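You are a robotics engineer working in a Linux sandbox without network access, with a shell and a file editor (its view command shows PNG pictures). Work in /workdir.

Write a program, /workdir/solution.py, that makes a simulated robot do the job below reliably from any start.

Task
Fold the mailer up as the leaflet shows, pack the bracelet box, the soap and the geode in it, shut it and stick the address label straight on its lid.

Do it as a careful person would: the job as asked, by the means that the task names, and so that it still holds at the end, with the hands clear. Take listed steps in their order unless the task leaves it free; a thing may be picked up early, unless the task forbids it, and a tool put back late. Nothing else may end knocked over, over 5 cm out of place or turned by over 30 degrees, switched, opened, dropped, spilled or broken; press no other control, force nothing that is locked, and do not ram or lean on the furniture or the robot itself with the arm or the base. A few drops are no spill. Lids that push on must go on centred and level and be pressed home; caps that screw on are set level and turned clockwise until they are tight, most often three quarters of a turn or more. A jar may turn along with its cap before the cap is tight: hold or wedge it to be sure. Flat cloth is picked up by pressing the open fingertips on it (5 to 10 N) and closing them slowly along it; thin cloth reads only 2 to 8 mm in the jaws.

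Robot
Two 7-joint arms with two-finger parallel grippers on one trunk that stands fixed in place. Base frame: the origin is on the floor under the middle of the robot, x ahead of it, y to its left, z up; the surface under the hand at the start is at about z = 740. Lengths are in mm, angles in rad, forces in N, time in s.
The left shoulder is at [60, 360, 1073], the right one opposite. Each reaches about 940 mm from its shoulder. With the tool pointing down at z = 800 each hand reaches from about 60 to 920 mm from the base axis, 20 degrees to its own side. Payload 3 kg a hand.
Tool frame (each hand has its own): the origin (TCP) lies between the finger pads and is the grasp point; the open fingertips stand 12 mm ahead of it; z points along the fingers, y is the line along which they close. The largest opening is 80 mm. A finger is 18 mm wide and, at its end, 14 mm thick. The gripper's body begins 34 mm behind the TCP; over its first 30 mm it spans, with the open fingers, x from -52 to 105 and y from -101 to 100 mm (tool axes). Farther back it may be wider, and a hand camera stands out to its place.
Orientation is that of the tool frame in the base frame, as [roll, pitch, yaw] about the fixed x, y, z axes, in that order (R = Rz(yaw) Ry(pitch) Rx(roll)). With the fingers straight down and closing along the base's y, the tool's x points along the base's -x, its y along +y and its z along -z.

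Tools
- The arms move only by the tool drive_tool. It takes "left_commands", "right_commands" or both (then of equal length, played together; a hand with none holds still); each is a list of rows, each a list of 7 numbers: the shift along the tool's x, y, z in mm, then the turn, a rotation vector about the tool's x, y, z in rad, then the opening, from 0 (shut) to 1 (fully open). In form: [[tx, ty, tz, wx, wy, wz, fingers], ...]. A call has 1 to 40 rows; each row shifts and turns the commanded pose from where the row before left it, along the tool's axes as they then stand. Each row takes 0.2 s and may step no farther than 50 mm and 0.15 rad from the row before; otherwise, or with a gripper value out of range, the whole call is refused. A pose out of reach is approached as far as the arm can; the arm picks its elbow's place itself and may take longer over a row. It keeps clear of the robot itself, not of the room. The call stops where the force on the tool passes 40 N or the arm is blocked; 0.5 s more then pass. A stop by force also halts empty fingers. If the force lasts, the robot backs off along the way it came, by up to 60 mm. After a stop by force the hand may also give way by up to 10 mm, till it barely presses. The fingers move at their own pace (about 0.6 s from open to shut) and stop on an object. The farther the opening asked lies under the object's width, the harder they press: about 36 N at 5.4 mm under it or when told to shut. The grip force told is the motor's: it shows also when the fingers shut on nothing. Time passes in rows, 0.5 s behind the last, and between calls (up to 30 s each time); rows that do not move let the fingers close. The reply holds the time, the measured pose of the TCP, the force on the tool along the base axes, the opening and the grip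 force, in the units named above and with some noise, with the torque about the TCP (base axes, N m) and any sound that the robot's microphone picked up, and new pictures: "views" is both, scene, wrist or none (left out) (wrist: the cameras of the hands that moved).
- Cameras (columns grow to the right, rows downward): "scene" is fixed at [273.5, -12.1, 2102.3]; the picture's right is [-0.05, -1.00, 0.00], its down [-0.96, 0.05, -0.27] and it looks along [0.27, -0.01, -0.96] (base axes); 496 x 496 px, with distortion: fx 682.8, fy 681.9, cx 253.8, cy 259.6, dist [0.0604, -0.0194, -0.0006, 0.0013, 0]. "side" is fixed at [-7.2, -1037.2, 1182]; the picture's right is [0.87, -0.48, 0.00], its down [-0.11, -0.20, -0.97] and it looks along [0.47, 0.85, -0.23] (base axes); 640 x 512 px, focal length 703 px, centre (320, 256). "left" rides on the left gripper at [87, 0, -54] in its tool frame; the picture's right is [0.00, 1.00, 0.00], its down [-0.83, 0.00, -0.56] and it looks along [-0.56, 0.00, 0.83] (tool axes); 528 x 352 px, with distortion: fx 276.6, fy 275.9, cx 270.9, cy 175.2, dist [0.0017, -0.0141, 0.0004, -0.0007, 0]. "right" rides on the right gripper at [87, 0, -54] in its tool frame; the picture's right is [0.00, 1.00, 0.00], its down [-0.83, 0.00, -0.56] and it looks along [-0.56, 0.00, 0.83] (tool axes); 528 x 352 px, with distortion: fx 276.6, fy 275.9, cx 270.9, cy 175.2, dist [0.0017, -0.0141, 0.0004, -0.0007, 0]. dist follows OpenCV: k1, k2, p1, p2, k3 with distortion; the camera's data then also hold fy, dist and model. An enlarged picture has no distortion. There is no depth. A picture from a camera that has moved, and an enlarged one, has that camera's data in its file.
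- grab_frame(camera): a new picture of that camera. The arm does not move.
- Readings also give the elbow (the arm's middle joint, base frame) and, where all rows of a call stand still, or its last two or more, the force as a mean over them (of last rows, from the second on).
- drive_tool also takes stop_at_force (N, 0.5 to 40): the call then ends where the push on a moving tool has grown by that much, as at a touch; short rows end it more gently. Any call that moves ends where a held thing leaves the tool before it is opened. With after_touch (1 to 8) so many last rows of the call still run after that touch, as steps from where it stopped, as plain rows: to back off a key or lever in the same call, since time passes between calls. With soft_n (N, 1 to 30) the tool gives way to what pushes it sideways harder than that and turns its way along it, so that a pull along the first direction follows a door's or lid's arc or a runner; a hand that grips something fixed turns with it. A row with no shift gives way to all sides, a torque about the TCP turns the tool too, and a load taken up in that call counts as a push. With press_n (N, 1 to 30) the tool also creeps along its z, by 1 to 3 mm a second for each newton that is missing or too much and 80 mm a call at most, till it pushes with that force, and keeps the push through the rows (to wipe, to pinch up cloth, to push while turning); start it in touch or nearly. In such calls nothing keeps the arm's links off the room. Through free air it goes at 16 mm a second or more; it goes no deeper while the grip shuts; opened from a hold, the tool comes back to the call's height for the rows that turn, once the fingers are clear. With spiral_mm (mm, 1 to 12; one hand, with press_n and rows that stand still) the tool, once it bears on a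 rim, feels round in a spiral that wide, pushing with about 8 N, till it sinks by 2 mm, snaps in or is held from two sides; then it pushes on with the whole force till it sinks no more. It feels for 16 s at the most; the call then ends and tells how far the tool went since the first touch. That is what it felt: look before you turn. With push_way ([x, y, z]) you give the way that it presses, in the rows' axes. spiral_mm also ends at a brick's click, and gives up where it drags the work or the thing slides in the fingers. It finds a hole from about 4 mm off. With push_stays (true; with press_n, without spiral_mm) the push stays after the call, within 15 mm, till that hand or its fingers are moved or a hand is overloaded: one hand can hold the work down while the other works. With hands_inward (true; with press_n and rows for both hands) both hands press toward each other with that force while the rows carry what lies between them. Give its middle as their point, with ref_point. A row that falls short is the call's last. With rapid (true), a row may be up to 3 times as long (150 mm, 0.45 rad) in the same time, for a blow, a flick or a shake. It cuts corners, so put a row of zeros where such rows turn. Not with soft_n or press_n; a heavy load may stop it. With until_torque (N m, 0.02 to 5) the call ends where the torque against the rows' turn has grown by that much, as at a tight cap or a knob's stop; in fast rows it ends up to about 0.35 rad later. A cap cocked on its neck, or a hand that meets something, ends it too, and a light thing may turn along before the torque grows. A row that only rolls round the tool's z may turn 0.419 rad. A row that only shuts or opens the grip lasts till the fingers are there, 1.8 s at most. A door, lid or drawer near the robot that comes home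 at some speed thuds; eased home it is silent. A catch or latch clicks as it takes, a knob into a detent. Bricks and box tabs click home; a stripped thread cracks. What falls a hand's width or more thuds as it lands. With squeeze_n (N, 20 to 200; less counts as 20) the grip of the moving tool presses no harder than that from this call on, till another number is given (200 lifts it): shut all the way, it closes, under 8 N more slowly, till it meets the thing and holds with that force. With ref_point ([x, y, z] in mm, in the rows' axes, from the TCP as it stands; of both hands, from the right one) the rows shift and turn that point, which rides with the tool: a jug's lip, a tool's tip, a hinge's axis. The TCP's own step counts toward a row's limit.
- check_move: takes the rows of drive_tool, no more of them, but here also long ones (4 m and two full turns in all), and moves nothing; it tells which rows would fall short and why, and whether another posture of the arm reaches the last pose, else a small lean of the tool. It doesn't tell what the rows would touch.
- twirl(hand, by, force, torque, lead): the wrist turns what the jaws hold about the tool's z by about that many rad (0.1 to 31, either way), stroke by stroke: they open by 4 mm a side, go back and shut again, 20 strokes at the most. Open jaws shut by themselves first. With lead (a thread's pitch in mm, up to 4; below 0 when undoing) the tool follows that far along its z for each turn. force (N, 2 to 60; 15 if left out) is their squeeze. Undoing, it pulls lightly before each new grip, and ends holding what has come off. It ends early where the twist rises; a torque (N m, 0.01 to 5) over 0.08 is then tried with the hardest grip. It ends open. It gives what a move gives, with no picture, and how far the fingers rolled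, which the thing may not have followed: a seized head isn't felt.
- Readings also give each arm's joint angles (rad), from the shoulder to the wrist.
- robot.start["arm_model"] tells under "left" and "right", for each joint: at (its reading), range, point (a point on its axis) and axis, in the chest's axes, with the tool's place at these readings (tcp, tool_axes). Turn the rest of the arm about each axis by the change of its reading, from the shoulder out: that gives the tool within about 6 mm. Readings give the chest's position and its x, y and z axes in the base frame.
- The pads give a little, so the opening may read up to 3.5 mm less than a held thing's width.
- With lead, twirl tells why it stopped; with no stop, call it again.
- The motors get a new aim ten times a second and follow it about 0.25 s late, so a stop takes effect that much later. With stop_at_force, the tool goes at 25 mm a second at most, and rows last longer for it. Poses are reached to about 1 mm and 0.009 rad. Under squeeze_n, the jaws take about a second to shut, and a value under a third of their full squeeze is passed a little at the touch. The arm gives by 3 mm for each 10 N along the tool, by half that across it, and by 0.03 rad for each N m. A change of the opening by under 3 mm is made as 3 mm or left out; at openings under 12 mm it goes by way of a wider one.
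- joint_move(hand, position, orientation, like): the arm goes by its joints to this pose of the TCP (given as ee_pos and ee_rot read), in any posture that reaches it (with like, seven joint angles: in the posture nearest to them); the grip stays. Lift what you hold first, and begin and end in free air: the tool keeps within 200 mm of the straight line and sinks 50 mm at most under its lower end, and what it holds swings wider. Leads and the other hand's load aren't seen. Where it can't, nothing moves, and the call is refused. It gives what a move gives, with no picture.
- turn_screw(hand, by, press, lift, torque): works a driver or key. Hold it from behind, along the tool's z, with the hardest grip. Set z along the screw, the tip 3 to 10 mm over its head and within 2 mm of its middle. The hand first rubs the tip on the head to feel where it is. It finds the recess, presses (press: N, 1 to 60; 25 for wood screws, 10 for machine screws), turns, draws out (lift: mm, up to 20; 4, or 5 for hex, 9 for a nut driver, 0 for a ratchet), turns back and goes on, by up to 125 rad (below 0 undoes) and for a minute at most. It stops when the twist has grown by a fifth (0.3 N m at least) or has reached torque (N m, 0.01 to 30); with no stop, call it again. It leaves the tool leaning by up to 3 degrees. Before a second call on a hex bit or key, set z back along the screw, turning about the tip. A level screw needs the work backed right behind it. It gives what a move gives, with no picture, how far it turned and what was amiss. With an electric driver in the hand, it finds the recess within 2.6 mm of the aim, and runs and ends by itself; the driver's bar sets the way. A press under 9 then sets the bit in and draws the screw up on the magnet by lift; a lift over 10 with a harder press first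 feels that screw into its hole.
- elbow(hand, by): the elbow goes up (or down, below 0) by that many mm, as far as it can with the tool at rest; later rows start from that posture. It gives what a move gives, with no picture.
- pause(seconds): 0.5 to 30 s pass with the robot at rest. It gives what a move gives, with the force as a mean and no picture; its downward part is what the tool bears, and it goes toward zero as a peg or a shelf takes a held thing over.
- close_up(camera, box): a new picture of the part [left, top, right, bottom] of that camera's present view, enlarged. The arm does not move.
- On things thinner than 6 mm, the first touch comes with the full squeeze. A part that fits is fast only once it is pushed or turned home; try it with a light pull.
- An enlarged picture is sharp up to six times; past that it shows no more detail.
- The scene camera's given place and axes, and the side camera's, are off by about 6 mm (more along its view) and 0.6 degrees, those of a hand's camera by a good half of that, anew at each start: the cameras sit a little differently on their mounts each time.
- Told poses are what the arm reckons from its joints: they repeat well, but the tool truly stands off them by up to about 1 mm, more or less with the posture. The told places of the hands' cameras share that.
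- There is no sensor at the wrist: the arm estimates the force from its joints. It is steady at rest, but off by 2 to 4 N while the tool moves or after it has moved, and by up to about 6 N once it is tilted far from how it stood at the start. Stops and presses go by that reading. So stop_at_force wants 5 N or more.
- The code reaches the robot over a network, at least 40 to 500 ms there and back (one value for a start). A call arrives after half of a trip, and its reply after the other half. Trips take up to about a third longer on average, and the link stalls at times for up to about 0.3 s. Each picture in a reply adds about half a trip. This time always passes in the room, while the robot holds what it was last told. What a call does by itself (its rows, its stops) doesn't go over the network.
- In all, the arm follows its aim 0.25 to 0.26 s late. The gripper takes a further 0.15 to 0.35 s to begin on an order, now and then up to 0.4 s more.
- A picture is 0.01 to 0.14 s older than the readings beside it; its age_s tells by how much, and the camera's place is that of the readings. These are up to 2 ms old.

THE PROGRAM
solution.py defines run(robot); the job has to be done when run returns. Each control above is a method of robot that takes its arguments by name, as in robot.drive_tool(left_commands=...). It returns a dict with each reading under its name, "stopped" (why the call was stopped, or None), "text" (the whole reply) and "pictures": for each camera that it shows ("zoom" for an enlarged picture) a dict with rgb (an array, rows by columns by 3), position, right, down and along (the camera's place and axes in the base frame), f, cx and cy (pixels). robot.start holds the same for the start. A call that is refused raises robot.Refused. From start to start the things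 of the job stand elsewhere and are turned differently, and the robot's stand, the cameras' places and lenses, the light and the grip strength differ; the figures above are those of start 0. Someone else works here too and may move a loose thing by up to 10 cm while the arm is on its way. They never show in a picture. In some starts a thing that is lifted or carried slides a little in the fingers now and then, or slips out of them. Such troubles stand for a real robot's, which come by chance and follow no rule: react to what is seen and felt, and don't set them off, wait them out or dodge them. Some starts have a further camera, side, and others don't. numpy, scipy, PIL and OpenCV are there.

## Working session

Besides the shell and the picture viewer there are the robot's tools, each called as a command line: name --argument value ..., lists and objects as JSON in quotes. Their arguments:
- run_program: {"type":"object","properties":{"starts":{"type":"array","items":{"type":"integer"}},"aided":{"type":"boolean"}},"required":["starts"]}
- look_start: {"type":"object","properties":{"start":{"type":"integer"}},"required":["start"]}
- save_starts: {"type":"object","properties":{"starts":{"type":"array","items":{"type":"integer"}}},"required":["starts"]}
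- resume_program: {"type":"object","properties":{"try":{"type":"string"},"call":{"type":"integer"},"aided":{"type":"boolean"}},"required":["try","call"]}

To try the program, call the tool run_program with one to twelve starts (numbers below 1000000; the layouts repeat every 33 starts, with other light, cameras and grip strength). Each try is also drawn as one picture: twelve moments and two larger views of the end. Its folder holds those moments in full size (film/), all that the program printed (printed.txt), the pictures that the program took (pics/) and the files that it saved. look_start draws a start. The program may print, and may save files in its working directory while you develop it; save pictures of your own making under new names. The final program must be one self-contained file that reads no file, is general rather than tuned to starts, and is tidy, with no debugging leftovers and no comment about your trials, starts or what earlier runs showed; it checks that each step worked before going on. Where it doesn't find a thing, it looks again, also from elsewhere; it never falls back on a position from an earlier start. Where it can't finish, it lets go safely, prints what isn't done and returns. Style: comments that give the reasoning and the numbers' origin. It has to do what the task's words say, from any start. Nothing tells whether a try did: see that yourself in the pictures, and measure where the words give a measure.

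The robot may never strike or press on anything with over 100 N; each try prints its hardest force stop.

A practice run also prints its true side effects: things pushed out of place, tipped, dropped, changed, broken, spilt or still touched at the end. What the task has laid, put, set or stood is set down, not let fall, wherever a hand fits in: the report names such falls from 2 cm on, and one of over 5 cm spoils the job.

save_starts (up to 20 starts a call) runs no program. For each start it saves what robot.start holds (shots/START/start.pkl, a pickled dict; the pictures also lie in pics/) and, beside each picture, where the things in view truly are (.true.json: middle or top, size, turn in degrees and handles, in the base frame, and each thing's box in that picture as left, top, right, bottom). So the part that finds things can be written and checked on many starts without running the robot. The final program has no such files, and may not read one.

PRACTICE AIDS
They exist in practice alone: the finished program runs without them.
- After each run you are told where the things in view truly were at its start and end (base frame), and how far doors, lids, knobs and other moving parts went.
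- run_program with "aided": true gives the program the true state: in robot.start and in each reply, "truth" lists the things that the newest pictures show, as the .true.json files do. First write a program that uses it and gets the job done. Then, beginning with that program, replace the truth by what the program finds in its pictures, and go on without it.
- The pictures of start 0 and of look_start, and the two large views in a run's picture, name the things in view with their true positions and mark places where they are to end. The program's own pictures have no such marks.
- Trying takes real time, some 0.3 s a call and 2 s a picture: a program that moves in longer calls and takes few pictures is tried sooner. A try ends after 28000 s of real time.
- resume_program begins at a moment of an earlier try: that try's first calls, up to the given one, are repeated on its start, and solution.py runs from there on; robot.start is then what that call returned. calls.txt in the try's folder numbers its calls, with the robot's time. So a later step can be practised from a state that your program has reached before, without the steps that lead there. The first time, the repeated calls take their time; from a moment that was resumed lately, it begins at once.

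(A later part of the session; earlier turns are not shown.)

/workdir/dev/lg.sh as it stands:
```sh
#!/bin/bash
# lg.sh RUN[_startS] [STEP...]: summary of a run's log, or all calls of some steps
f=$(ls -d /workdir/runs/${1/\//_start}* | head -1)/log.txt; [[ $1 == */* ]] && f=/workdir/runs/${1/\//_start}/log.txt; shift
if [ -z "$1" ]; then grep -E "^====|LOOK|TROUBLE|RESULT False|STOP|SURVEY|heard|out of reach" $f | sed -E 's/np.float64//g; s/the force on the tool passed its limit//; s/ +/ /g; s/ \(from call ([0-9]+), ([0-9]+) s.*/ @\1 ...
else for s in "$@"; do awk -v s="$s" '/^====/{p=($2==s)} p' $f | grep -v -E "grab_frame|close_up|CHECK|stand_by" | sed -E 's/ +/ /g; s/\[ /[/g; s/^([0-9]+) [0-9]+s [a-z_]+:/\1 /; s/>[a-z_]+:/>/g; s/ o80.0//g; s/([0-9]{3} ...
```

run_program --starts '[0,14,1,8,9]' --aided true

```text
start 0: the program ran to its end; ended at 677 s after 398 calls; force stops 3, the hardest at 47 N; side effects: none; picture: runs/085_start0/film.png
truly, at the start (base frame, mm): mailer middle [581.0, -15.0, 741.0], turned -92.0 degrees; bracelet box middle [807.0, 230.0, 749.0], turned -89.0 degrees; mailer inside top [585.0, -15.0, 743.0], turned -92.0 degrees; soap middle [740.0, 326.0, 749.0], turned 148.0 degrees; geode middle [561.0, 294.0, 749.0], turned -91.0 degrees; address label middle [613.0, -336.0, 815.0], turned -92.0 degrees; mailer right back ear middle [659.0, -131.0, 741.0], turned to 0.0 degrees (shut 90.0, open 0.0); mailer right inner wall middle [575.0, -202.0, 741.0], turned to 0.0 degrees (shut 90.0, open 0.0); mailer right wall top middle [576.0, -170.0, 741.0], turned to 0.0 degrees (shut 90.0, open 0.0); label feeder middle [673.0, -338.0, 777.0], turned -92.0 degrees; mailer right outer wall middle [577.0, -138.0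, 741.0], turned to -0.0 degrees (shut 90.0, open 0.0); mailer right lid wing middle [743.0, -124.0, 741.0], turned to 0.0 degrees (shut 90.0, open 0.0); mailer left inner wall middle [587.0, 171.0, 741.0], turned to 0.0 degrees (shut 90.0, open 0.0); mailer right front ear middle [496.0, -126.0, 741.0], turned to -0.0 degrees (shut 90.0, open 0.0); mailer left wall top middle [586.0, 140.0, 741.0], turned to 0.0 degrees (shut 90.0, open 0.0); mailer back wall middle [665.0, -18.0, 741.0], turned to -0.0 degrees (shut 90.0, open 0.0)
truly, at the end (base frame, mm): mailer middle [538.0, 77.0, 741.0], turned -86.0 degrees; bracelet box middle [792.0, 500.0, 749.0], turned -90.0 degrees; mailer inside top [542.0, 77.0, 743.0], turned -86.0 degrees; soap middle [755.0, 362.0, 749.0], turned 0.0 degrees; geode middle [670.0, 456.0, 749.0], turned 167.0 degrees; address label middle [613.0, -336.0, 815.0], turned -92.0 degrees; mailer left lid wing middle [639.0, 187.0, 836.0], turned to -1.1 degrees (shut 90.0, open 0.0); mailer left inner wall middle [526.0, 254.0, 780.0], turned to 1.3 degrees (shut 90.0, open 0.0); mailer right lid wing middle [653.0, -19.0, 836.0], turned to 0.0 degrees (shut 90.0, open 0.0); mailer right inner wall middle [551.0, -106.0, 766.0], turned to 0.6 degrees (shut 90.0, open 0.0); mailer left wall top middle [528.0, 227.0, 765.0], turned to 6.0 degrees (shut 90.0, open 0.0); mailer right front ear middle [507.0, -27.0, 772.0], turned to 62.1 degrees (shut 90.0, open 0.0); mailer left front ear middle [496.0, 167.0, 773.0], turned to 82.6 degrees (shut 90.0, open 0.0); mailer tuck flap middle [690.0, 87.0, 898.0], turned to 19.1 degrees (shut 90.0, open 0.0); mailer left back ear middle [572.0, 173.0, 775.0], turned to 80.5 degrees (shut 90.0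, open 0.0); mailer right wall top middle [549.0, -76.0, 755.0], turned to 8.5 degrees (shut 90.0, open 0.0)
truly, parts that move: mailer right back ear turns from 90 (shut) to 0 (open) degrees: 0 at the start, 0 to 139.1 on the way, 79.9 at the end; mailer right inner wall turns from 90 (shut) to 0 (open) degrees: 0 at the start, 0 to 11.7 on the way, 0.6 at the end; mailer right wall top turns from 90 (shut) to 0 (open) degrees: 0 at the start, -0.3 to 23.2 on the way, 8.5 at the end; mailer right outer wall turns from 90 (shut) to 0 (open) degrees: -0 at the start, -0 to 57.8 on the way, 16 at the end; mailer right lid wing turns from 90 (shut) to 0 (open) degrees: 0 at the start, 0 to 0 on the way, 0 at the end; mailer left inner wall turns from 90 (shut) to 0 (open) degrees: 0 at the start, 0 to 10.8 on the way, 1.3 at the end; mailer right front ear turns from 90 (shut) to 0 (open) degrees: -0 at the start, -4.6 to 89.3 on the way, 62.1 at the end; mailer left wall top turns from 90 (shut) to 0 (open) degrees: 0 at the start, -0.3 to 16 on the way, 6 at the end
clear the ground: the thing slipped out of the fingers
fold the right ears: stopped in row 16 (right hand): the force on the tool passed its limit at 41 N (the readings are from after the stop); the commanded pose is now the measured one
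roll the right wall: not right yet
roll the right wall: stopped in row 2 (right hand): the force on the tool passed its limit at 47 N (the readings are from after the stop); the commanded pose is now the measured one
roll the right wall: stopped in row 19 (right hand): the force on the tool passed its limit at 40 N (the readings are from after the stop); the commanded pose is now the measured one
FAILED at 10 roll the right wall
398 calls, 677 s, real 851 s

start 14: the program ran to its end; ended at 1288 s after 763 calls; force stops 1, the hardest at 40 N; side effects: none; picture: runs/085_start14/film.png
truly, at the start (base frame, mm): mailer middle [532.0, 33.0, 741.0], turned -125.0 degrees; bracelet box middle [426.0, 318.0, 749.0], turned -32.0 degrees; mailer inside top [535.0, 31.0, 743.0], turned -125.0 degrees; soap middle [699.0, 266.0, 749.0], turned 179.0 degrees; geode middle [547.0, 364.0, 749.0], turned -111.0 degrees; address label middle [412.0, -292.0, 815.0], turned -77.0 degrees; mailer right back ear middle [533.0, -106.0, 741.0], turned to 0.0 degrees (shut 90.0, open 0.0); mailer right outer wall middle [461.0, -67.0, 741.0], turned to -0.0 degrees (shut 90.0, open 0.0); mailer right wall top middle [442.0, -93.0, 741.0], turned to 0.0 degrees (shut 90.0, open 0.0); mailer right inner wall middle [424.0, -119.0, 741.0], turned to 0.0 degrees (shut 90.0, open 0.0); mailer back wall middle [600.0, -15.0, 741.0], turned to -0.0 degrees (shut 90.0, open 0.0); mailer right lid wing middle [607.0, -146.0, 741.0], turned to 0.0 degrees (shut 90.0, open 0.0); mailer right front ear middle [400.0, -12.0, 741.0], turned to -0.0 degrees (shut 90.0, open 0.0); label feeder middle [470.0, -278.0, 777.0], turned -77.0 degrees; mailer lid middle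 [666.0, -62.0, 741.0], turned to -0.0 degrees (shut 90.0, open 0.0); mailer left front ear middle [531.0, 173.0, 741.0], turned to -0.0 degrees (shut 90.0, open 0.0)
truly, at the end (base frame, mm): mailer middle [535.0, 111.0, 741.0], turned -90.0 degrees; bracelet box middle [540.0, 156.0, 752.0], turned -90.0 degrees; mailer inside top [539.0, 111.0, 743.0], turned -90.0 degrees; soap middle [564.0, 89.0, 752.0], turned -179.0 degrees; geode middle [515.0, 84.0, 752.0], turned -158.0 degrees; address label middle [537.0, 96.0, 800.0], turned -89.0 degrees; mailer left wall top middle [534.0, 201.0, 799.0], turned to 93.6 degrees (shut 90.0, open 0.0); mailer right wall top middle [535.0, 21.0, 800.0], turned to 88.3 degrees (shut 90.0, open 0.0); mailer left lid wing middle [534.0, 194.0, 777.0], turned to 88.9 degrees (shut 90.0, open 0.0); mailer left front ear middle [503.0, 201.0, 769.0], turned to 89.5 degrees (shut 90.0, open 0.0); mailer right front ear middle [505.0, 21.0, 769.0], turned to 89.5 degrees (shut 90.0, open 0.0); mailer left outer wall middle [534.0, 205.0, 771.0], turned to 89.5 degrees (shut 90.0, open 0.0); mailer right lid wing middle [536.0, 29.0, 777.0], turned to 88.9 degrees (shut 90.0, open 0.0); mailer right outer wall middle [535.0, 18.0, 771.0], turned to 89.5 degrees (shut 90.0, open 0.0); mailer left inner wall middle [534.0, 198.0, 771.0], turned to 85.7 degrees (shut 90.0, open 0.0); mailer right inner wall middle [535.0, 25.0, 771.0], turned to 91.0 degrees (shut 90.0, open 0.0)
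truly, parts that move: mailer right back ear turns from 90 (shut) to 0 (open) degrees: 0 at the start, 0 to 138.7 on the way, 89.5 at the end; mailer right outer wall turns from 90 (shut) to 0 (open) degrees: -0 at the start, -0 to 90.4 on the way, 89.5 at the end; mailer right wall top turns from 90 (shut) to 0 (open) degrees: 0 at the start, -0.3 to 98.4 on the way, 88.3 at the end; mailer right inner wall turns from 90 (shut) to 0 (open) degrees: 0 at the start, 0 to 106 on the way, 91 at the end; mailer back wall turns from 90 (shut) to 0 (open) degrees: -0 at the start, -0 to 132.9 on the way, 91.1 at the end; mailer right lid wing turns from 90 (shut) to 0 (open) degrees: 0 at the start, 0 to 150 on the way, 88.9 at the end; mailer right front ear turns from 90 (shut) to 0 (open) degrees: -0 at the start, -4 to 154.9 on the way, 89.5 at the end; mailer lid turns from 90 (shut) to 0 (open) degrees: -0 at the start, -42.4 to 91.5 on the way, 90.7 at the end
clear the ground: the thing slipped out of the fingers
clear the ground: the thing slipped out of the fingers
pack the soap: the thing slipped out of the fingers
pack the soap: the soap slipped out of the fingers
pack the geode: the thing slipped out of the fingers
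ALL DONE
763 calls, 1287 s, real 1687 s

start 1: the program ran to its end; ended at 595 s after 340 calls; force stops 1, the hardest at 66 N; side effects: none; picture: runs/085_start1/film.png
truly, at the start (base frame, mm): mailer middle [531.0, 26.0, 741.0], turned -97.0 degrees; bracelet box middle [527.0, 279.0, 751.0], turned 149.0 degrees; mailer inside top [535.0, 26.0, 743.0], turned -97.0 degrees; soap middle [760.0, 242.0, 749.0], turned 47.0 degrees; geode middle [527.0, 407.0, 749.0], turned -61.0 degrees; address label middle [671.0, -230.0, 815.0], turned -121.0 degrees; mailer right outer wall middle [516.0, -96.0, 741.0], turned to 0.0 degrees (shut 90.0, open 0.0); mailer right wall top middle [513.0, -128.0, 741.0], turned to 0.0 degrees (shut 90.0, open 0.0); mailer right inner wall middle [509.0, -159.0, 741.0], turned to 0.0 degrees (shut 90.0, open 0.0); mailer right back ear middle [599.0, -96.0, 741.0], turned to 0.0 degrees (shut 90.0, open 0.0); mailer right front ear middle [436.0, -77.0, 741.0], turned to -0.0 degrees (shut 90.0, open 0.0); mailer right lid wing middle [683.0, -96.0, 741.0], turned to 0.0 degrees (shut 90.0, open 0.0); mailer back wall middle [613.0, 16.0, 741.0], turned to -0.0 degrees (shut 90.0, open 0.0); mailer left inner wall middle [553.0, 211.0, 741.0], turned to -0.0 degrees (shut 90.0, open 0.0); mailer front wall middle [449.0, 36.0, 741.0], turned to -0.0 degrees (shut 90.0, open 0.0); label feeder middle [722.0, -261.0, 777.0], turned -121.0 degrees
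truly, at the end (base frame, mm): mailer middle [615.0, 163.0, 741.0], turned -90.0 degrees; bracelet box middle [786.0, 370.0, 749.0], turned 90.0 degrees; mailer inside top [619.0, 163.0, 743.0], turned -90.0 degrees; soap middle [781.0, 487.0, 749.0], turned 0.0 degrees; geode middle [676.0, 435.0, 749.0], turned 166.0 degrees; address label middle [671.0, -230.0, 815.0], turned -121.0 degrees; mailer left lid wing middle [726.0, 266.0, 835.0], turned to -0.1 degrees (shut 90.0, open 0.0); mailer right lid wing middle [727.0, 60.0, 835.0], turned to 0.1 degrees (shut 90.0, open 0.0); mailer right front ear middle [558.0, 75.0, 778.0], turned to 96.1 degrees (shut 90.0, open 0.0); mailer tuck flap middle [768.0, 163.0, 899.0], turned to 21.3 degrees (shut 90.0, open 0.0); mailer left back ear middle [658.0, 256.0, 776.0], turned to 81.9 degrees (shut 90.0, open 0.0); mailer right back ear middle [659.0, 68.0, 776.0], turned to 78.6 degrees (shut 90.0, open 0.0); mailer left front ear middle [540.0, 276.0, 760.0], turned to -1.5 degrees (shut 90.0, open 0.0); mailer left inner wall middle [614.0, 349.0, 743.0], turned to 0.1 degrees (shut 90.0, open 0.0); mailer right inner wall middle [616.0, -24.0, 741.0], turned to 0.2 degrees (shut 90.0, open 0.0); mailer left wall top middle [614.0, 318.0, 742.0], turned to 0.6 degrees (shut 90.0, open 0.0)
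truly, parts that move: mailer right outer wall turns from 90 (shut) to 0 (open) degrees: 0 at the start, -0.7 to 0.1 on the way, 0 at the end; mailer right wall top turns from 90 (shut) to 0 (open) degrees: 0 at the start, -0.2 to 0.8 on the way, -0.2 at the end; mailer right inner wall turns from 90 (shut) to 0 (open) degrees: 0 at the start, 0 to 1.2 on the way, 0.2 at the end; mailer right back ear turns from 90 (shut) to 0 (open) degrees: 0 at the start, 0 to 135.8 on the way, 78.6 at the end; mailer right front ear turns from 90 (shut) to 0 (open) degrees: -0 at the start, -5.8 to 164.3 on the way, 96.1 at the end; mailer right lid wing turns from 90 (shut) to 0 (open) degrees: 0 at the start, 0 to 0.1 on the way, 0.1 at the end; mailer back wall turns from 90 (shut) to 0 (open) degrees: -0 at the start, -0 to 133.6 on the way, 67.3 at the end; mailer left inner wall turns from 90 (shut) to 0 (open) degrees: -0 at the start, -0 to 0.3 on the way, 0.1 at the end
clear the ground: the geode is not in the jaws
turn the box: a hand did not reach its place
turn the box: a hand did not reach its place
fold the left ears: stopped in row 4 (left hand): the force on the tool passed its limit at 66 N (the readings are from after the stop); the commanded pose is now the measured one
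fold the left ears: not right yet
fold the left ears: not right yet
fold the left ears: not right yet
FAILED at 8 fold the left ears
340 calls, 595 s, real 767 s

start 8: the program ran to its end; ended at 537 s after 282 calls; force stops 2, the hardest at 60 N; side effects: none; picture: runs/085_start8/film.png
truly, at the start (base frame, mm): mailer middle [670.0, -34.0, 742.0], turned 10.0 degrees; bracelet box middle [496.0, 378.0, 749.0], turned -161.0 degrees; mailer inside top [669.0, -30.0, 743.0], turned 10.0 degrees; soap middle [595.0, 311.0, 749.0], turned -37.0 degrees; geode middle [727.0, 355.0, 749.0], turned -80.0 degrees; address label middle [522.0, -299.0, 815.0], turned -102.0 degrees; label feeder middle [580.0, -311.0, 777.0], turned -102.0 degrees; mailer tuck flap middle [626.0, 205.0, 741.0], turned to 0.0 degrees (shut 90.0, open 0.0); mailer left lid wing middle [539.0, 110.0, 742.0], turned to -0.0 degrees (shut 90.0, open 0.0); mailer left front ear middle [573.0, -134.0, 742.0], turned to -0.0 degrees (shut 90.0, open 0.0); mailer lid middle [640.0, 128.0, 742.0], turned to 0.0 degrees (shut 90.0, open 0.0); mailer left outer wall middle [549.0, -56.0, 742.0], turned to -0.0 degrees (shut 90.0, open 0.0); mailer left wall top middle [518.0, -62.0, 742.0], turned to -0.0 degrees (shut 90.0, open 0.0); mailer left inner wall middle [486.0, -67.0, 742.0], turned to -0.0 degrees (shut 90.0, open 0.0); mailer front wall middle [685.0, -115.0, 742.0], turned to -0.0 degrees (shut 90.0, open 0.0); mailer left back ear middle [543.0, 26.0, 742.0], turned to -0.0 degrees (shut 90.0, open 0.0)
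truly, at the end (base frame, mm): mailer middle [637.0, 206.0, 741.0], turned -88.0 degrees; bracelet box middle [687.0, 475.0, 749.0], turned -90.0 degrees; mailer inside top [641.0, 207.0, 743.0], turned -88.0 degrees; soap middle [745.0, 591.0, 749.0], turned -180.0 degrees; geode middle [758.0, 363.0, 749.0], turned -170.0 degrees; address label middle [522.0, -299.0, 815.0], turned -102.0 degrees; mailer left lid wing middle [748.0, 313.0, 833.0], turned to 0.1 degrees (shut 90.0, open 0.0); mailer right lid wing middle [754.0, 107.0, 833.0], turned to 0.0 degrees (shut 90.0, open 0.0); mailer right front ear middle [583.0, 117.0, 778.0], turned to 96.2 degrees (shut 90.0, open 0.0); mailer left front ear middle [560.0, 318.0, 761.0], turned to -1.4 degrees (shut 90.0, open 0.0); mailer left back ear middle [679.0, 302.0, 776.0], turned to 80.4 degrees (shut 90.0, open 0.0); mailer right back ear middle [684.0, 114.0, 776.0], turned to 80.8 degrees (shut 90.0, open 0.0); mailer left inner wall middle [632.0, 393.0, 742.0], turned to 0.2 degrees (shut 90.0, open 0.0); mailer right inner wall middle [643.0, 20.0, 742.0], turned to 0.2 degrees (shut 90.0, open 0.0); mailer left wall top middle [633.0, 361.0, 742.0], turned to 0.5 degrees (shut 90.0, open 0.0); mailer right wall top middle [642.0, 52.0, 742.0], turned to -0.1 degrees (shut 90.0, open 0.0)
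truly, parts that move: mailer tuck flap turns from 90 (shut) to 0 (open) degrees: 0 at the start, 0 to 42.9 on the way, 20.9 at the end; mailer left lid wing turns from 90 (shut) to 0 (open) degrees: -0 at the start, -0 to 0.1 on the way, 0.1 at the end; mailer left front ear turns from 90 (shut) to 0 (open) degrees: -0 at the start, -5 to -0 on the way, -1.4 at the end; mailer lid turns from 90 (shut) to 0 (open) degrees: 0 at the start, -39.2 to 11.2 on the way, -18.7 at the end; mailer left outer wall turns from 90 (shut) to 0 (open) degrees: -0 at the start, -0 to 0.9 on the way, 0 at the end; mailer left wall top turns from 90 (shut) to 0 (open) degrees: -0 at the start, -0.3 to 0.6 on the way, 0.5 at the end; mailer left inner wall turns from 90 (shut) to 0 (open) degrees: -0 at the start, -0 to 0.4 on the way, 0.2 at the end; mailer front wall turns from 90 (shut) to 0 (open) degrees: -0 at the start, -0 to 137.1 on the way, 44.8 at the end
fold the left ears: stopped in row 4 (left hand): the force on the tool passed its limit at 48 N (the readings are from after the stop); the commanded pose is now the measured one
fold the left ears: stopped in row 4 (left hand): the force on the tool passed its limit at 60 N (the readings are from after the stop); the commanded pose is now the measured one
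fold the left ears: not right yet
fold the left ears: the front wall is not in the jaws
FAILED at 8 fold the left ears
282 calls, 536 s, real 689 s

start 9: the program ran to its end; ended at 1180 s after 656 calls; force stops 2, the hardest at 40 N; side effects: none; picture: runs/085_start9/film.png
truly, at the start (base frame, mm): mailer middle [606.0, 107.0, 741.0], turned -63.0 degrees; bracelet box middle [515.0, 383.0, 749.0], turned -169.0 degrees; mailer inside top [610.0, 109.0, 743.0], turned -63.0 degrees; soap middle [705.0, 388.0, 749.0], turned -77.0 degrees; geode middle [608.0, 436.0, 749.0], turned -6.0 degrees; address label middle [578.0, -220.0, 815.0], turned -81.0 degrees; mailer right outer wall middle [662.0, -2.0, 741.0], turned to -0.0 degrees (shut 90.0, open 0.0); mailer right front ear middle [585.0, -31.0, 741.0], turned to -0.0 degrees (shut 90.0, open 0.0); mailer right wall top middle [677.0, -31.0, 741.0], turned to 0.0 degrees (shut 90.0, open 0.0); mailer right inner wall middle [691.0, -60.0, 741.0], turned to 0.0 degrees (shut 90.0, open 0.0); mailer right back ear middle [731.0, 43.0, 741.0], turned to 0.0 degrees (shut 90.0, open 0.0); mailer front wall middle [533.0, 69.0, 741.0], turned to 0.0 degrees (shut 90.0, open 0.0); label feeder middle [637.0, -211.0, 777.0], turned -81.0 degrees; mailer back wall middle [681.0, 145.0, 741.0], turned to -0.0 degrees (shut 90.0, open 0.0); mailer left inner wall middle [522.0, 273.0, 741.0], turned to 0.0 degrees (shut 90.0, open 0.0); mailer right lid wing middle [800.0, 90.0, 741.0], turned to 0.0 degrees (shut 90.0, open 0.0)
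truly, at the end (base frame, mm): mailer middle [537.0, 184.0, 741.0], turned -89.0 degrees; bracelet box middle [536.0, 226.0, 752.0], turned -89.0 degrees; mailer inside top [541.0, 184.0, 743.0], turned -89.0 degrees; soap middle [565.0, 161.0, 752.0], turned 180.0 degrees; geode middle [517.0, 156.0, 752.0], turned -6.0 degrees; address label middle [539.0, 169.0, 799.0], turned -89.0 degrees; mailer left wall top middle [535.0, 274.0, 799.0], turned to 93.1 degrees (shut 90.0, open 0.0); mailer right wall top middle [538.0, 94.0, 800.0], turned to 88.9 degrees (shut 90.0, open 0.0); mailer left front ear middle [505.0, 274.0, 769.0], turned to 89.5 degrees (shut 90.0, open 0.0); mailer left lid wing middle [536.0, 266.0, 776.0], turned to 89.8 degrees (shut 90.0, open 0.0); mailer left outer wall middle [535.0, 277.0, 771.0], turned to 89.5 degrees (shut 90.0, open 0.0); mailer right front ear middle [507.0, 93.0, 769.0], turned to 89.5 degrees (shut 90.0, open 0.0); mailer right lid wing middle [539.0, 102.0, 776.0], turned to 88.9 degrees (shut 90.0, open 0.0); mailer right outer wall middle [538.0, 90.0, 771.0], turned to 89.5 degrees (shut 90.0, open 0.0); mailer left inner wall middle [535.0, 270.0, 771.0], turned to 86.2 degrees (shut 90.0, open 0.0); mailer right inner wall middle [538.0, 98.0, 771.0], turned to 90.3 degrees (shut 90.0, open 0.0)
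truly, parts that move: mailer right outer wall turns from 90 (shut) to 0 (open) degrees: -0 at the start, -0 to 90.4 on the way, 89.5 at the end; mailer right front ear turns from 90 (shut) to 0 (open) degrees: -0 at the start, -3.2 to 155.4 on the way, 89.5 at the end; mailer right wall top turns from 90 (shut) to 0 (open) degrees: 0 at the start, -0.3 to 99.1 on the way, 88.9 at the end; mailer right inner wall turns from 90 (shut) to 0 (open) degrees: 0 at the start, 0 to 106.9 on the way, 90.3 at the end; mailer right back ear turns from 90 (shut) to 0 (open) degrees: 0 at the start, -2.2 to 138.3 on the way, 89.5 at the end; mailer front wall turns from 90 (shut) to 0 (open) degrees: 0 at the start, 0 to 136.2 on the way, 89.3 at the end; mailer back wall turns from 90 (shut) to 0 (open) degrees: -0 at the start, -0 to 135.6 on the way, 91.1 at the end; mailer left inner wall turns from 90 (shut) to 0 (open) degrees: 0 at the start, 0 to 107.1 on the way, 86.2 at the end
roll the right wall: stopped in row 1 (left hand): the force on the tool passed its limit at 40 N (the readings are from after the stop); the commanded pose is now the measured one
ALL DONE
656 calls, 1178 s, real 1545 s
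```

```bash
cd /workdir; W=170 dev/lg.sh 084/4 22 | head -60
```

```text
==== 22 peel the label off (from call 648, 1176 s, real 0 s)
650 1880>1869 travel 9 |l [428 273 1049.1] F[2 -2 -1] o79.9 e158 |r [393 -364 965.5] F[-1 1 0] o80.1 e159
651 true [[394.0, -357.0, 815.0], -80.0, 0, 0.1]
654 1889 travel 26 |l [428 273 1049.1] F[0 0 -1] o79.9 e159 |r [392 -450 836.7] F[2 -2 3] o23.1 e274
655 true [[394.0, -357.0, 815.0], -80.0, 0, 0.0]
656 1890 move 2 |l [428 273 1049.1] F[0 -1 -1] o79.9 |r [391 -441 832.9] F[0 -3 1] o23.1
657 true [[394.0, -357.0, 815.0], -80.0, 0, 0.0]
658 1890 move 2 |l [428 273 1049 ] F[0 -2 -1] o79.9 |r [389 -432 829.8] F[0 0 3] o23.1
659 true [[394.0, -357.0, 815.0], -80.0, 0, 0.0]
660 1890 move 2 |l [428 273 1049.1] F[0 -2 0] o79.9 |r [386 -422 826.9] F[0 -1 2] o23.1
661 true [[394.0, -357.0, 815.0], -80.0, 0, 0.0]
662 1890 move 2 |l [428 273 1049.1] F[0 -2 -1] o79.9 |r [385 -411 826.6] F[0 -3 0] o23.1
663 true [[394.0, -357.0, 815.0], -80.0, 0, 0.1]
664 1890 move 2 |l [428 273 1049.1] F[0 -1 1] o79.9 |r [382 -400 825.3] F[0 -2 2] o23.1
665 true [[394.0, -357.0, 815.0], -80.0, 0, 0.1]
666 1890 move 1 |l [428 273 1049.1] F[0 -1 1] o79.9 |r [382 -398 825.6] F[1 -9 3] o23.8
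667 true [[394.0, -357.0, 816.0], -80.0, 0, 1.8]
668 1891 move 2 |l [428 273 1049.1] F[-1 -1 1] o79.9 |r [382 -395 827.4] F[-1 -2 2] o14.5
669 true [[394.0, -352.0, 818.0], -81.0, 4, 0.1]
670 1891 move 1 |l [428 273 1049.1] F[-1 -1 1] o79.9 |r [382 -395 829 ] F[-1 -2 2] o14.5
671 true [[394.0, -352.0, 819.0], -81.0, 5, 0.0]
672 1892 move 2 |l [428 273 1049 ] F[-1 -2 -1] o79.9 |r [382 -396 832 ] F[1 -1 3] o0.2
673 true [[387.0, -350.0, 823.0], -70.0, 16, 34.3]
674 1893 move 2 |l [428 273 1049.1] F[-1 -2 -1] o79.9 |r [382 -399 837.3] F[0 0 4] o0.2
675 true [[390.0, -353.0, 826.0], -75.0, 14, 33.9]
676 1893 move 2 |l [428 273 1049.1] F[-1 -2 -1] o79.9 |r [383 -401 842.1] F[0 -1 3] o0.2
677 true [[393.0, -356.0, 828.0], -78.0, 17, 34.2]
678 1893 move 2 |l [428 273 1049 ] F[-1 -2 0] o79.9 |r [383 -402 847.4] F[0 -1 1] o0.2
679 true [[394.0, -358.0, 831.0], -80.0, 20, 33.8]
680 1893 move 2 |l [428 273 1049.1] F[-1 -2 -1] o79.9 |r [384 -404 851.8] F[1 -1 2] o0.2
681 true [[395.0, -361.0, 833.0], -81.0, 23, 34.3]
682 1894 move 2 |l [428 273 1049.1] F[-1 -2 0] o79.9 |r [385 -407 859.3] F[0 -1 2] o0.2
683 true [[397.0, -365.0, 837.0], -81.0, 29, 33.8]
684 1894 move 2 |l [428 273 1049 ] F[0 -1 -1] o79.9 |r [385 -410 867.2] F[0 -1 2] o0.2
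685 true [[397.0, -370.0, 841.0], -81.0, 36, 34.2]
686 1894 move 2 |l [428 273 1049.1] F[0 -1 -1] o79.9 |r [385 -413 874.9] F[-1 -1 0] o0.2
687 true [[398.0, -377.0, 844.0], -81.0, 43, 33.7]
688 1894 move 2 |l [428 273 1049 ] F[0 -1 -1] o79.9 |r [385 -416 882.1] F[0 -1 1] o0.2
689 true [[398.0, -380.0, 851.0], -81.0, 44, 33.8]
690 1894 move 2 |l [428 273 1049.1] F[1 -1 -2] o79.9 |r [386 -419 889.8] F[2 -2 1] o0.2
691 true [[399.0, -383.0, 859.0], -81.0, 44, 34.0]
692 1894 move 2 |l [428 273 1049.1] F[1 -1 -2] o79.9 |r [386 -420 897.7] F[-3 1 2] o0.2
693 true [[399.0, -384.0, 867.0], -81.0, 44, 34.0]
694 1894 move 2 |l [428 273 1049 ] F[2 -1 -2] o79.9 |r [387 -422 906.3] F[1 0 2] o0.2
695 true [[400.0, -386.0, 876.0], -81.0, 44, 33.8]
696 1894 move 2 |l [428 273 1049.1] F[1 0 -1] o79.9 |r [387 -423 914.8] F[-1 0 2] o0.2
697 true [[400.0, -387.0, 884.0], -81.0, 44, 33.9]
698 1894 move 2 |l [428 273 1049.1] F[2 -1 -2] o79.9 |r [387 -425 923.2] F[0 -1 0] o0.2
699 true [[400.0, -388.0, 892.0], -81.0, 44, 34.1]
700 1894 move 2 |l [428 273 1049.1] F[2 -1 -1] o79.9 |r [388 -426 932 ] F[1 -1 2] o0.2
701 true [[400.0, -390.0, 901.0], -81.0, 44, 33.6]
 RESULT True
```

```bash
cd /workdir && W=200 dev/lg.sh 085/0 | sed -n '/==== 6/,$p'; echo; W=170 dev/lg.sh 085/0 7
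```

```text
==== 6 turn the box @209 340s
 LOOK x=526 y=61 yaw=-89 F=80 B=65 L=-16 T=18 [0.99]
==== 7 fold the right ears @221 366s
236 406s fold_ears:1632 move 18 |r [517.3 -43.9 774.5] F[-2 1 0] o0.0 e-51 STOP stopped in row 16 (right hand): at 41 N (the readin
 TROUBLE stopped in row 16 (right hand): at 41 N (the readings are from after the stop); the commanded pose is now the measured one
 LOOK x=540 y=76 yaw=-85 F=78 B=66 L=-16 T=18 rbe=84(+4.1) rfe=87(+23.0) [0.99]
 LOOK x=540 y=76 yaw=-85 F=79 B=66 L=-16 T=19 rbe=83(+3.4) rfe=84(+20.3) [0.99]
==== 8 fold the left ears @259 435s
 LOOK x=541 y=76 yaw=-86 F=76 B=68 L=-16 T=18 lbe=84(+3.5) lfe=83 rbe=81 rfe=78(+14.0) [0.99]
==== 9 raise the side flaps @288 496s
 LOOK x=540 y=76 yaw=-86 F=70 B=67 L=-15 T=18 lbe=83 lfe=82 lo=32 lt=10(+3.9) li=-3(-4.2) rbe=86 rfe=76(+12.4) ro=30 rt=10 ri=-1 [0.99]
==== 10 roll the right wall @307 534s
 LOOK x=538 y=77 yaw=-86 F=80 B=71 L=-17 T=19 lbe=85 lfe=81 lo=22 lt=10(+4.0) li=-4(-5.5) rbe=93(+12.6) rfe=78(+13.4) ro=5 rt=42(+33.5) ri=-8(-8.7) [0.99]
 RESULT False
368 624s roll_side:1715 travel 2 |r [ 552.5 -207.5 764.3] F[ 0 -2 1] o79.6 STOP stopped in row 2 (right hand): at 47 N (the reading
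 TROUBLE stopped in row 2 (right hand): at 47 N (the readings are from after the stop); the commanded pose is now the measured one
 LOOK x=538 y=76(-0.9) yaw=-86 F=80 B=71 L=-22 T=18 lbe=83(+2.8) lfe=81 lo=22 lt=10(+4.0) li=-4(-4.9) rbe=91 rfe=77(+14.1) ro=10 rt=40(+31.6) ri=-30(-30.3) [0.99]
390 656s roll_side:1715 travel 19 |r [ 549. -208. 765.1] F[-1 -1 0] o79.6 e104 STOP stopped in row 19 (right hand): at 40 N (the readin
 TROUBLE stopped in row 19 (right hand): at 40 N (the readings are from after the stop); the commanded pose is now the measured one
 LOOK x=538 y=76 yaw=-86 F=80 B=71 L=-22 T=18 lbe=84(+3.4) lfe=81 lo=22 lt=10(+4.0) li=-4(-5.1) rbe=89 rfe=77(+14.4) ro=10 rt=40(+31.1) ri=-31(-32.1) [0.99]

==== 7 fold the right ears (from call 221, 366 s, real 458 s)
223 1623>1501 travel 13 |l [521 240 783 ] F[2 1 1] o79.6 e94
224 1623>1502 land 3 |l [523 240 759.2] F[0 1 0] o79.6
225 1623>1502 land 11 |l [522 239 755.2] F[-2 3 28] o79.6 e100
227 1629 travel 16 |r [620 -97.1 783.1] F[-2 0 -1] o0.0 e-47
228 1630 move 3 |r [620 -72.1 783.4] F[-1 -2 0] o0.0
229 1632 move 22 |r [542 -10.6 772.6] F[0 0 1] o0.0 e-109
230 1633 pause pause |l [522 239 755.2] F[-2 3 29] o79.6 e99 |r [542 -10.6 772.7] F[0 0 1] o0.0 e-108
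231 1634 move 10 |r [554 -63.8 782.1] F[-2 0 -2] o0.0 e-44
232 1635 move 8 |r [554 -102 842.1] F[-1 0 0] o0.0 e-35
234 1629 travel 19 |r [449 -70.2 809.2] F[0 1 -1] o0.0 e-41
235 1630 move 4 |r [448 -69.4 769.8] F[-1 1 0] o0.0
236 1632 move 18 |r [517 -43.9 774.5] F[-2 1 0] o0.0 e-51 STOP stopped in row 16 (right hand): the force on the tool passed its limit at 41 N (the readin
 TROUBLE stopped in row 16 (right hand): the force on the tool passed its limit at 41 N (the readings are from after the stop); the commanded pose is now the measured one
237 1981 withdraw pause |l [524 247 755.6] F[0 0 2] o79.6 e97 |r [517 -45.9 774.3] F[0 1 -1] o0.0 e-52
238 1981 withdraw 11 |l [524 247 809.7] F[1 2 0] o79.6 e86
239 1981 withdraw 11 |r [516 -56.2 828.8] F[0 0 0] o0.0 e-47
 LOOK x=540 y=76 yaw=-85 F=78 B=66 L=-16 T=18 rbe=84(+4.1) rfe=87(+23.0) [1.3s 0.99]
246 1623>1501 travel 13 |l [524 252 783.1] F[0 0 0] o79.6 e97
247 1623>1502 land 3 |l [526 253 758.4] F[0 0 1] o79.6
248 1623>1502 land 11 |l [524 253 755.4] F[1 1 31] o79.6 e99
249 1636>1511>1508 move 4 |l [524 253 755.7] F[1 1 1] o79.6
250 1636>1512 move 3 |l [524 252 782.1] F[1 0 -1] o79.6
 LOOK x=540 y=76 yaw=-85 F=79 B=66 L=-16 T=19 rbe=83(+3.4) rfe=84(+20.3) [0.5s 0.99]
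 RESULT True
```

```bash
cd /workdir && for s in 1 8; do grep -a SURVEY runs/085_start$s/log.txt | sed 's/np.float64//g' | cut -c1-330; done; W=180 dev/lg.sh 085/1 6 8 | head -75
```

```text
   SURVEY x=531 y=25(-1.0) yaw=-97 edge 445.0 {'walls': {'x': (520.0), 'y': -10.0, 'yaw': 0.0}, 'sides': {'x': (580.0), 'y': 160.0, 'yaw': -90.0}, 'lid': {'x': (520.0), 'y': 90.0, 'yaw': -90.0}} {'scene': array([ 2.2,  0.4,  2.7, -0.3,  0.4,  0.5]), 'left': array([ 0.1,  1.5,  3.5,  0. ,  0. , -0.1]), 'right': array([-0.5, -1.5,
   SURVEY x=670 y=-33(+1.2) yaw=10 edge 445.0 {'walls': {'x': (570.0), 'y': 70.0, 'yaw': 0.0}, 'sides': {'x': (570.0), 'y': 200.0, 'yaw': -90.0}, 'lid': {'x': (570.0), 'y': 80.0, 'yaw': -90.0}} {'scene': array([-1.1,  1.3, -2.1, -0.3, -0.3, -0.7]), 'left': array([ 4.4,  0.6, -4.7,  0.1, -0.2,  0.3]), 'right': array([-2.4,  3.4, 
==== 6 turn the box (from call 212, 335 s, real 405 s)
214 1603 travel 15 |r [546 -64.2 837.8] F[-2 0 -1] o60.1 e20
215 1604 move 7 |r [547 -63.6 787.7] F[0 -2 1] o60.1 e21
216 1605 grip 1 |r [548 -63.9 787.8] F[0 -3 0] o2.9
217 1611 move 40 |r [534 121 788 ] F[1 -2 0] o2.9 e-33
218 1611 move 5 |r [526 134 788 ] F[0 -3 2] o2.9
219 1612 grip 1 |r [526 134 787.8] F[0 -3 2] o60.3
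220 1613 move 5 |r [526 134 787.8] F[0 -3 2] o60.3 right hand out of reach, approached as far as the arm can: row 1 (row 1: the arm would meet the other arm; short by 10.0 mm and 0
 TROUBLE a hand did not reach its place
221 1981 withdraw pause |l [469 221 1048.3] F[-2 0 1] o79.8 e-144f |r [526 134 787.8] F[0 -3 2] o60.3 e-75
222 1981 withdraw 11 |r [526 134 787.8] F[0 -3 2] o60.3 e-75 right hand out of reach, approached as far as the arm can: row 1 (row 1: the arm would meet the other arm; short by 5.0
 RESULT True
==== 8 fold the left ears (from call 252, 434 s, real 557 s)
254 1623>1501 travel 11 |r [612 -8.4 782.5] F[0 -1 0] o79.8 e-20
255 1623>1502 land 3 |r [613 -8.1 759.5] F[-1 0 0] o79.8
256 1623>1502 land 11 |r [612 -9. 754.5] F[-3 -4 20] o79.8 e-22
258 1629 travel 17 |l [665 337 783.3] F[-2 0 3] o0.0 e205
259 1630 move 3 |l [669 313 783.3] F[-2 0 2] o0.0
260 1632 move 22 |l [600 242 773.6] F[-2 1 1] o0.0 e33
261 1633 pause pause |l [600 242 773.5] F[-2 1 1] o0.0 e33 |r [612 -8.6 754.5] F[-3 -3 19] o79.8 e-22
262 1634 move 10 |l [605 295 781.9] F[-3 -1 0] o0.0 e158
263 1635 move 8 |l [600 335 841 ] F[-2 -2 2] o0.0 e149
265 1629 travel 17 |l [500 288 809.5] F[0 -2 0] o0.0 e60
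266 1630 move 4 |l [501 291 796.7] F[-1 2 1] o9.9 STOP stopped in row 4 (left hand): the force on the tool passed its limit at 66 N (the readings
 TROUBLE stopped in row 4 (left hand): the force on the tool passed its limit at 66 N (the readings are from after the stop); the commanded pose is now the measured one
267 1981 withdraw pause |l [501 290 796.8] F[-1 0 0] o0.0 e65 |r [613 -8.6 754.8] F[-1 -3 3] o79.8 e-21
268 1981 withdraw 11 |l [499 300 850.8] F[-4 2 0] o0.0 e36
269 1981 withdraw 11 |r [613 -8.8 808.9] F[-2 -3 1] o79.8 e-20
 LOOK x=601 y=165(-1.2) yaw=-86 F=64 B=67 L=-16 T=20 lbe=84 rbe=81 rfe=98 [1.0s 0.99]
276 1623>1501 travel 11 |r [615 -12.2 782.7] F[0 -1 0] o79.8 e-22
277 1623>1502 land 3 |r [614 -12.4 759.3] F[-2 -1 0] o79.8
278 1623>1502 land 11 |r [613 -13.1 754.6] F[-4 -2 20] o79.8 e-21
280 1629 travel 17 |l [512 288 809.9] F[0 1 2] o0.0 e59
281 1630 move 5 |l [512 289 769.9] F[-4 1 4] o0.0
282 1632 move 18 |l [575 236 768.6] F[0 0 0] o0.0 e65
283 1633 pause pause |l [575 235 769.1] F[-1 0 1] o0.0 e66 |r [614 -13.7 754.7] F[-2 -3 20] o79.6 e-21
284 1634 move 10 |l [562 285 768.5] F[-2 -1 1] o0.0 e67
285 1635 move 8 |l [560 325 828.9] F[-2 0 1] o0.0 e52
286 1636>1511>1508 move 4 |r [614 -13.7 755.7] F[-2 -1 0] o79.8
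287 1636>1512 move 3 |r [613 -13.9 781.7] F[-3 -1 1] o79.8
 LOOK x=615 y=162(-1.1) yaw=-90 F=44 B=67 L=-17 T=21 lbe=83 lfe=-2 rbe=80 rfe=97 [2.0s 0.99]
 RESULT False
298 1623>1501 travel 11 |r [615 -16.2 781.9] F[0 -2 1] o79.8 e-11
299 1623>1502 land 3 |r [616 -16.3 760.2] F[-2 -2 2] o79.8
300 1623>1502 land 11 |r [615 -17. 754.5] F[-2 -3 16] o79.6 e-14
302 1629 travel 15 |l [534 291 809.8] F[0 0 0] o0.0 e73
303 1630 move 5 |l [535 291 770.6] F[-1 1 4] o0.0
304 1632 move 18 |l [593 234 770.4] F[-1 1 1] o0.0 e81
305 1633 pause pause |l [593 234 770.5] F[-1 1 0] o0.0 e81 |r [615 -17. 754.5] F[-2 -3 16] o79.6 e-14
306 1634 move 10 |l [584 285 770.1] F[-1 -1 0] o0.0 e81
307 1635 move 8 |l [584 325 830.3] F[-2 0 1] o0.0 e72
308 1636>1511>1508 move 3 |r [613 -17.7 755.4] F[-2 0 0] o79.8
309 1636>1512 move 3 |r [613 -17.6 781.7] F[-2 0 1] o79.8
 LOOK x=614 y=162(-1.0) yaw=-90 F=44 B=67 L=-18 T=21 lbe=83 lfe=-2 rbe=80 rfe=97 [1.1s 0.99]
 RESULT False
320 1623>1501 travel 11 |r [614 -16.1 783.5] F[0 -1 0] o79.8 e-5
321 1623>1502 land 4 |r [615 -16. 759.6] F[-2 -2 -1] o79.8
322 1623>1502 land 11 |r [614 -16.7 754.5] F[-2 -2 19] o79.8 e-5
324 1629 travel 15 |l [534 291 810.1] F[-2 1 2] o0.0 e84
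325 1630 move 5 |l [534 292 770.2] F[-3 1 5] o0.0
326 1632 move 18 |l [592 235 769 ] F[-2 -1 3] o0.0 e89
327 1633 pause pause |l [592 235 769 ] F[-2 -1 3] o0.0 e90 |r [614 -16.7 754.5] F[-2 -2 20] o79.8 e-5
328 1634 move 10 |l [583 285 769 ] F[-1 -1 2] o0.0 e95
329 1635 move 8 |l [583 325 829.1] F[-2 -1 -1] o0.0 e83
330 1636>1511>1508 move 3 |r [613 -16.8 754.7] F[-2 -1 -2] o79.8
331 1636>1512 move 3 |r [614 -16.9 781.3] F[1 0 -3] o79.8
 LOOK x=614 y=162(-1.5) yaw=-90 F=44 B=67 L=-18 T=20 lbe=83 lfe=-3 rbe=82(+3.0) rfe=97 [1.4s 0.99]
 RESULT False
```

```bash
cd /workdir && W=180 dev/lg.sh 085/8 8 | head -50; for s in 14 9; do W=200 dev/lg.sh 085/$s | sed -n '/==== 6/,/==== 10/p'; done
```

```text
==== 8 fold the left ears (from call 212, 394 s, real 518 s)
214 1623>1501 travel 11 |r [600 32.6 783.1] F[-1 -1 0] e-48
215 1623>1502 land 3 |r [600 33.3 759.3] F[-1 0 0]
216 1623>1502 land 11 |r [599 32.1 755.2] F[-3 -3 21] e-46
218 1629 travel 16 |l [664 377 783.1] F[0 1 -1] o0.0 e179
219 1630 move 3 |l [667 351 783.4] F[0 1 1] o0.0
220 1632 move 22 |l [596 284 773.2] F[-1 3 0] o0.0 e70
221 1633 pause pause |l [596 283 773.2] F[-1 3 0] o0.0 e71 |r [599 32.4 755.2] F[-3 -3 21] e-45
222 1634 move 10 |l [602 337 782.3] F[1 1 1] o0.0 e160
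223 1635 move 8 |l [598 377 842.3] F[0 0 1] o0.0 e135
225 1629 travel 17 |l [496 333 808.9] F[-1 1 -1] o0.0 e46
226 1630 move 4 |l [497 334 800 ] F[-4 3 5] o0.2 STOP stopped in row 4 (left hand): the force on the tool passed its limit at 48 N (the readings
 TROUBLE stopped in row 4 (left hand): the force on the tool passed its limit at 48 N (the readings are from after the stop); the commanded pose is now the measured one
227 1981 withdraw pause |l [496 334 800.2] F[-4 3 2] o0.0 e52 |r [600 32.1 755.2] F[0 -2 4] e-49
228 1981 withdraw 11 |l [495 343 853.7] F[0 1 -1] o0.0 e24
229 1981 withdraw 11 |r [600 32.6 809.4] F[-1 -1 -1] e-47
 LOOK x=587 y=210 yaw=-85 F=69 B=66 L=-17 T=19 lbe=83(+2.8) rbe=83 rfe=99(+3.3) [0.8s 0.99]
236 1623>1501 travel 11 |r [600 33.7 782.8] F[-1 -1 0] e-48
237 1623>1502 land 3 |r [601 33.6 758.8] F[-2 0 0]
238 1623>1502 land 11 |r [600 32.8 755.1] F[-3 -1 20] e-47
240 1629 travel 17 |l [497 334 809.2] F[-2 1 0] o0.0 e44
241 1630 move 4 |l [499 335 796.2] F[-2 2 2] o0.0 STOP stopped in row 4 (left hand): the force on the tool passed its limit at 60 N (the readings
 TROUBLE stopped in row 4 (left hand): the force on the tool passed its limit at 60 N (the readings are from after the stop); the commanded pose is now the measured one
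242 1981 withdraw pause |l [499 335 796.2] F[-2 3 3] o0.0 e54 |r [601 32.8 755.2] F[-1 -1 3] e-47
243 1981 withdraw 11 |l [497 344 849.3] F[-2 2 -1] o0.0 e27
244 1981 withdraw 11 |r [601 32.7 809.5] F[-2 -2 0] e-44
 LOOK x=593 y=208 yaw=-87 F=64 B=66 L=-17 T=19 lbe=83(+2.9) rbe=83 rfe=100(+3.9) [0.5s 0.99]
251 1623>1501 travel 11 |r [601 30.6 783.5] F[-2 1 1] e-46
252 1623>1502 land 4 |r [602 29.6 759.9] F[-1 -1 0]
253 1623>1502 land 11 |r [601 28.6 755.1] F[-2 -1 18] o79.8 e-46
255 1629 travel 17 |l [507 334 809 ] F[1 0 0] o0.0 e47
256 1630 move 4 |l [506 334 770.3] F[-1 3 2] o0.0
257 1632 move 18 |l [567 279 769.2] F[1 1 -1] o0.0 e58
258 1633 pause pause |l [567 279 769.5] F[1 1 -1] o0.0 e58 |r [602 27.5 755.2] F[-1 -2 18] e-46
259 1634 move 10 |l [557 329 769.5] F[0 1 -1] o0.0 e58
260 1635 move 8 |l [554 369 829.6] F[-1 1 -2] o0.0 e43
261 1636>1511>1508 move 4 |r [601 25.8 756.1] F[-2 0 0]
262 1636>1512 move 3 |r [600 26.6 783 ] F[-2 -1 0]
 LOOK x=605 y=204 yaw=-91 F=45 B=66 L=-18 T=19 lbe=83(+2.9) lfe=-2 rbe=82 rfe=97 [2.5s 0.99]
 RESULT False
273 1603 travel 34 |r [550 178 837.9] F[-1 0 0] o60.0 e-101
274 1604 move 7 |r [550 179 787.9] F[-2 0 1] o60.0 e-98
275 1605 grip 1 |r [550 180 788.1] F[-3 -1 2] o0.0
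276 1981 withdraw pause |l [582 397 1049.1] F[-1 0 1] o79.6 e-7f |r [550 180 788.1] F[-3 -1 2] o0.0 e-98
277 1981 withdraw 11 |r [550 180 843.2] F[-2 -1 -1] o0.0 e-99
 LOOK x=638 y=207 yaw=-88 F=45 B=65 L=-17 T=19 lbe=83 lfe=-2 rbe=83 rfe=99(+2.6) [0.6s 0.99]
==== 6 turn the box @275 433s
 LOOK x=470 y=201 yaw=-89 F=79 B=65 L=-17 T=17 [0.99]
==== 7 fold the right ears @287 461s
 LOOK x=480 y=208 yaw=-86 F=73 B=68 L=-17 T=18 rbe=81 rfe=90 [0.99]
==== 8 fold the left ears @316 525s
 LOOK x=482 y=208 yaw=-86 F=76 B=68 L=-17 T=18 lbe=85(+3.2) lfe=84 rbe=82 rfe=90 [0.99]
==== 9 raise the side flaps @345 588s
349 599s raise_flaps:1657 feel 6 |l [464.3 484.2 752.1] F[ 1 -2 1] o79.9 e-177f |r [498.5 -68.4 752.4] F[1 2 2] o79.6 e-63 STOP stopped in row 6 (left hand): at 40 N (the readings
 LOOK x=481 y=207 yaw=-86 F=76 B=67 L=-16 T=17 lbe=87(+4.7) lfe=84 lo=32 lt=9(+3.0) li=-1 rbe=83 rfe=90 ro=32 rt=10(+3.8) ri=-2(-3.5) [0.99]
==== 10 roll the right wall @365 628s
==== 6 turn the box @191 337s
 LOOK x=471 y=170(-1.3) yaw=-90 F=79 B=64 L=-20 T=15 [0.99]
==== 7 fold the right ears @203 365s
 LOOK x=479 y=174(-1.1) yaw=-87 F=73 B=69 L=-20 T=15 rbe=84(+4.0) rfe=93(+3.2) [0.99]
==== 8 fold the left ears @232 428s
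 LOOK x=480 y=174 yaw=-88 F=76 B=69 L=-20 T=15 lbe=81 lfe=86 rbe=84(+3.9) rfe=93 [0.99]
==== 9 raise the side flaps @261 493s
 LOOK x=481 y=173(-1.2) yaw=-88 F=76 B=68 L=-20 T=15 lbe=81 lfe=89 lo=30 lt=10(+3.1) rbe=88(+7.5) rfe=93(+2.9) ro=31 rt=10(+4.5) ri=-2(-3.4) [0.99]
==== 10 roll the right wall @280 531s
```

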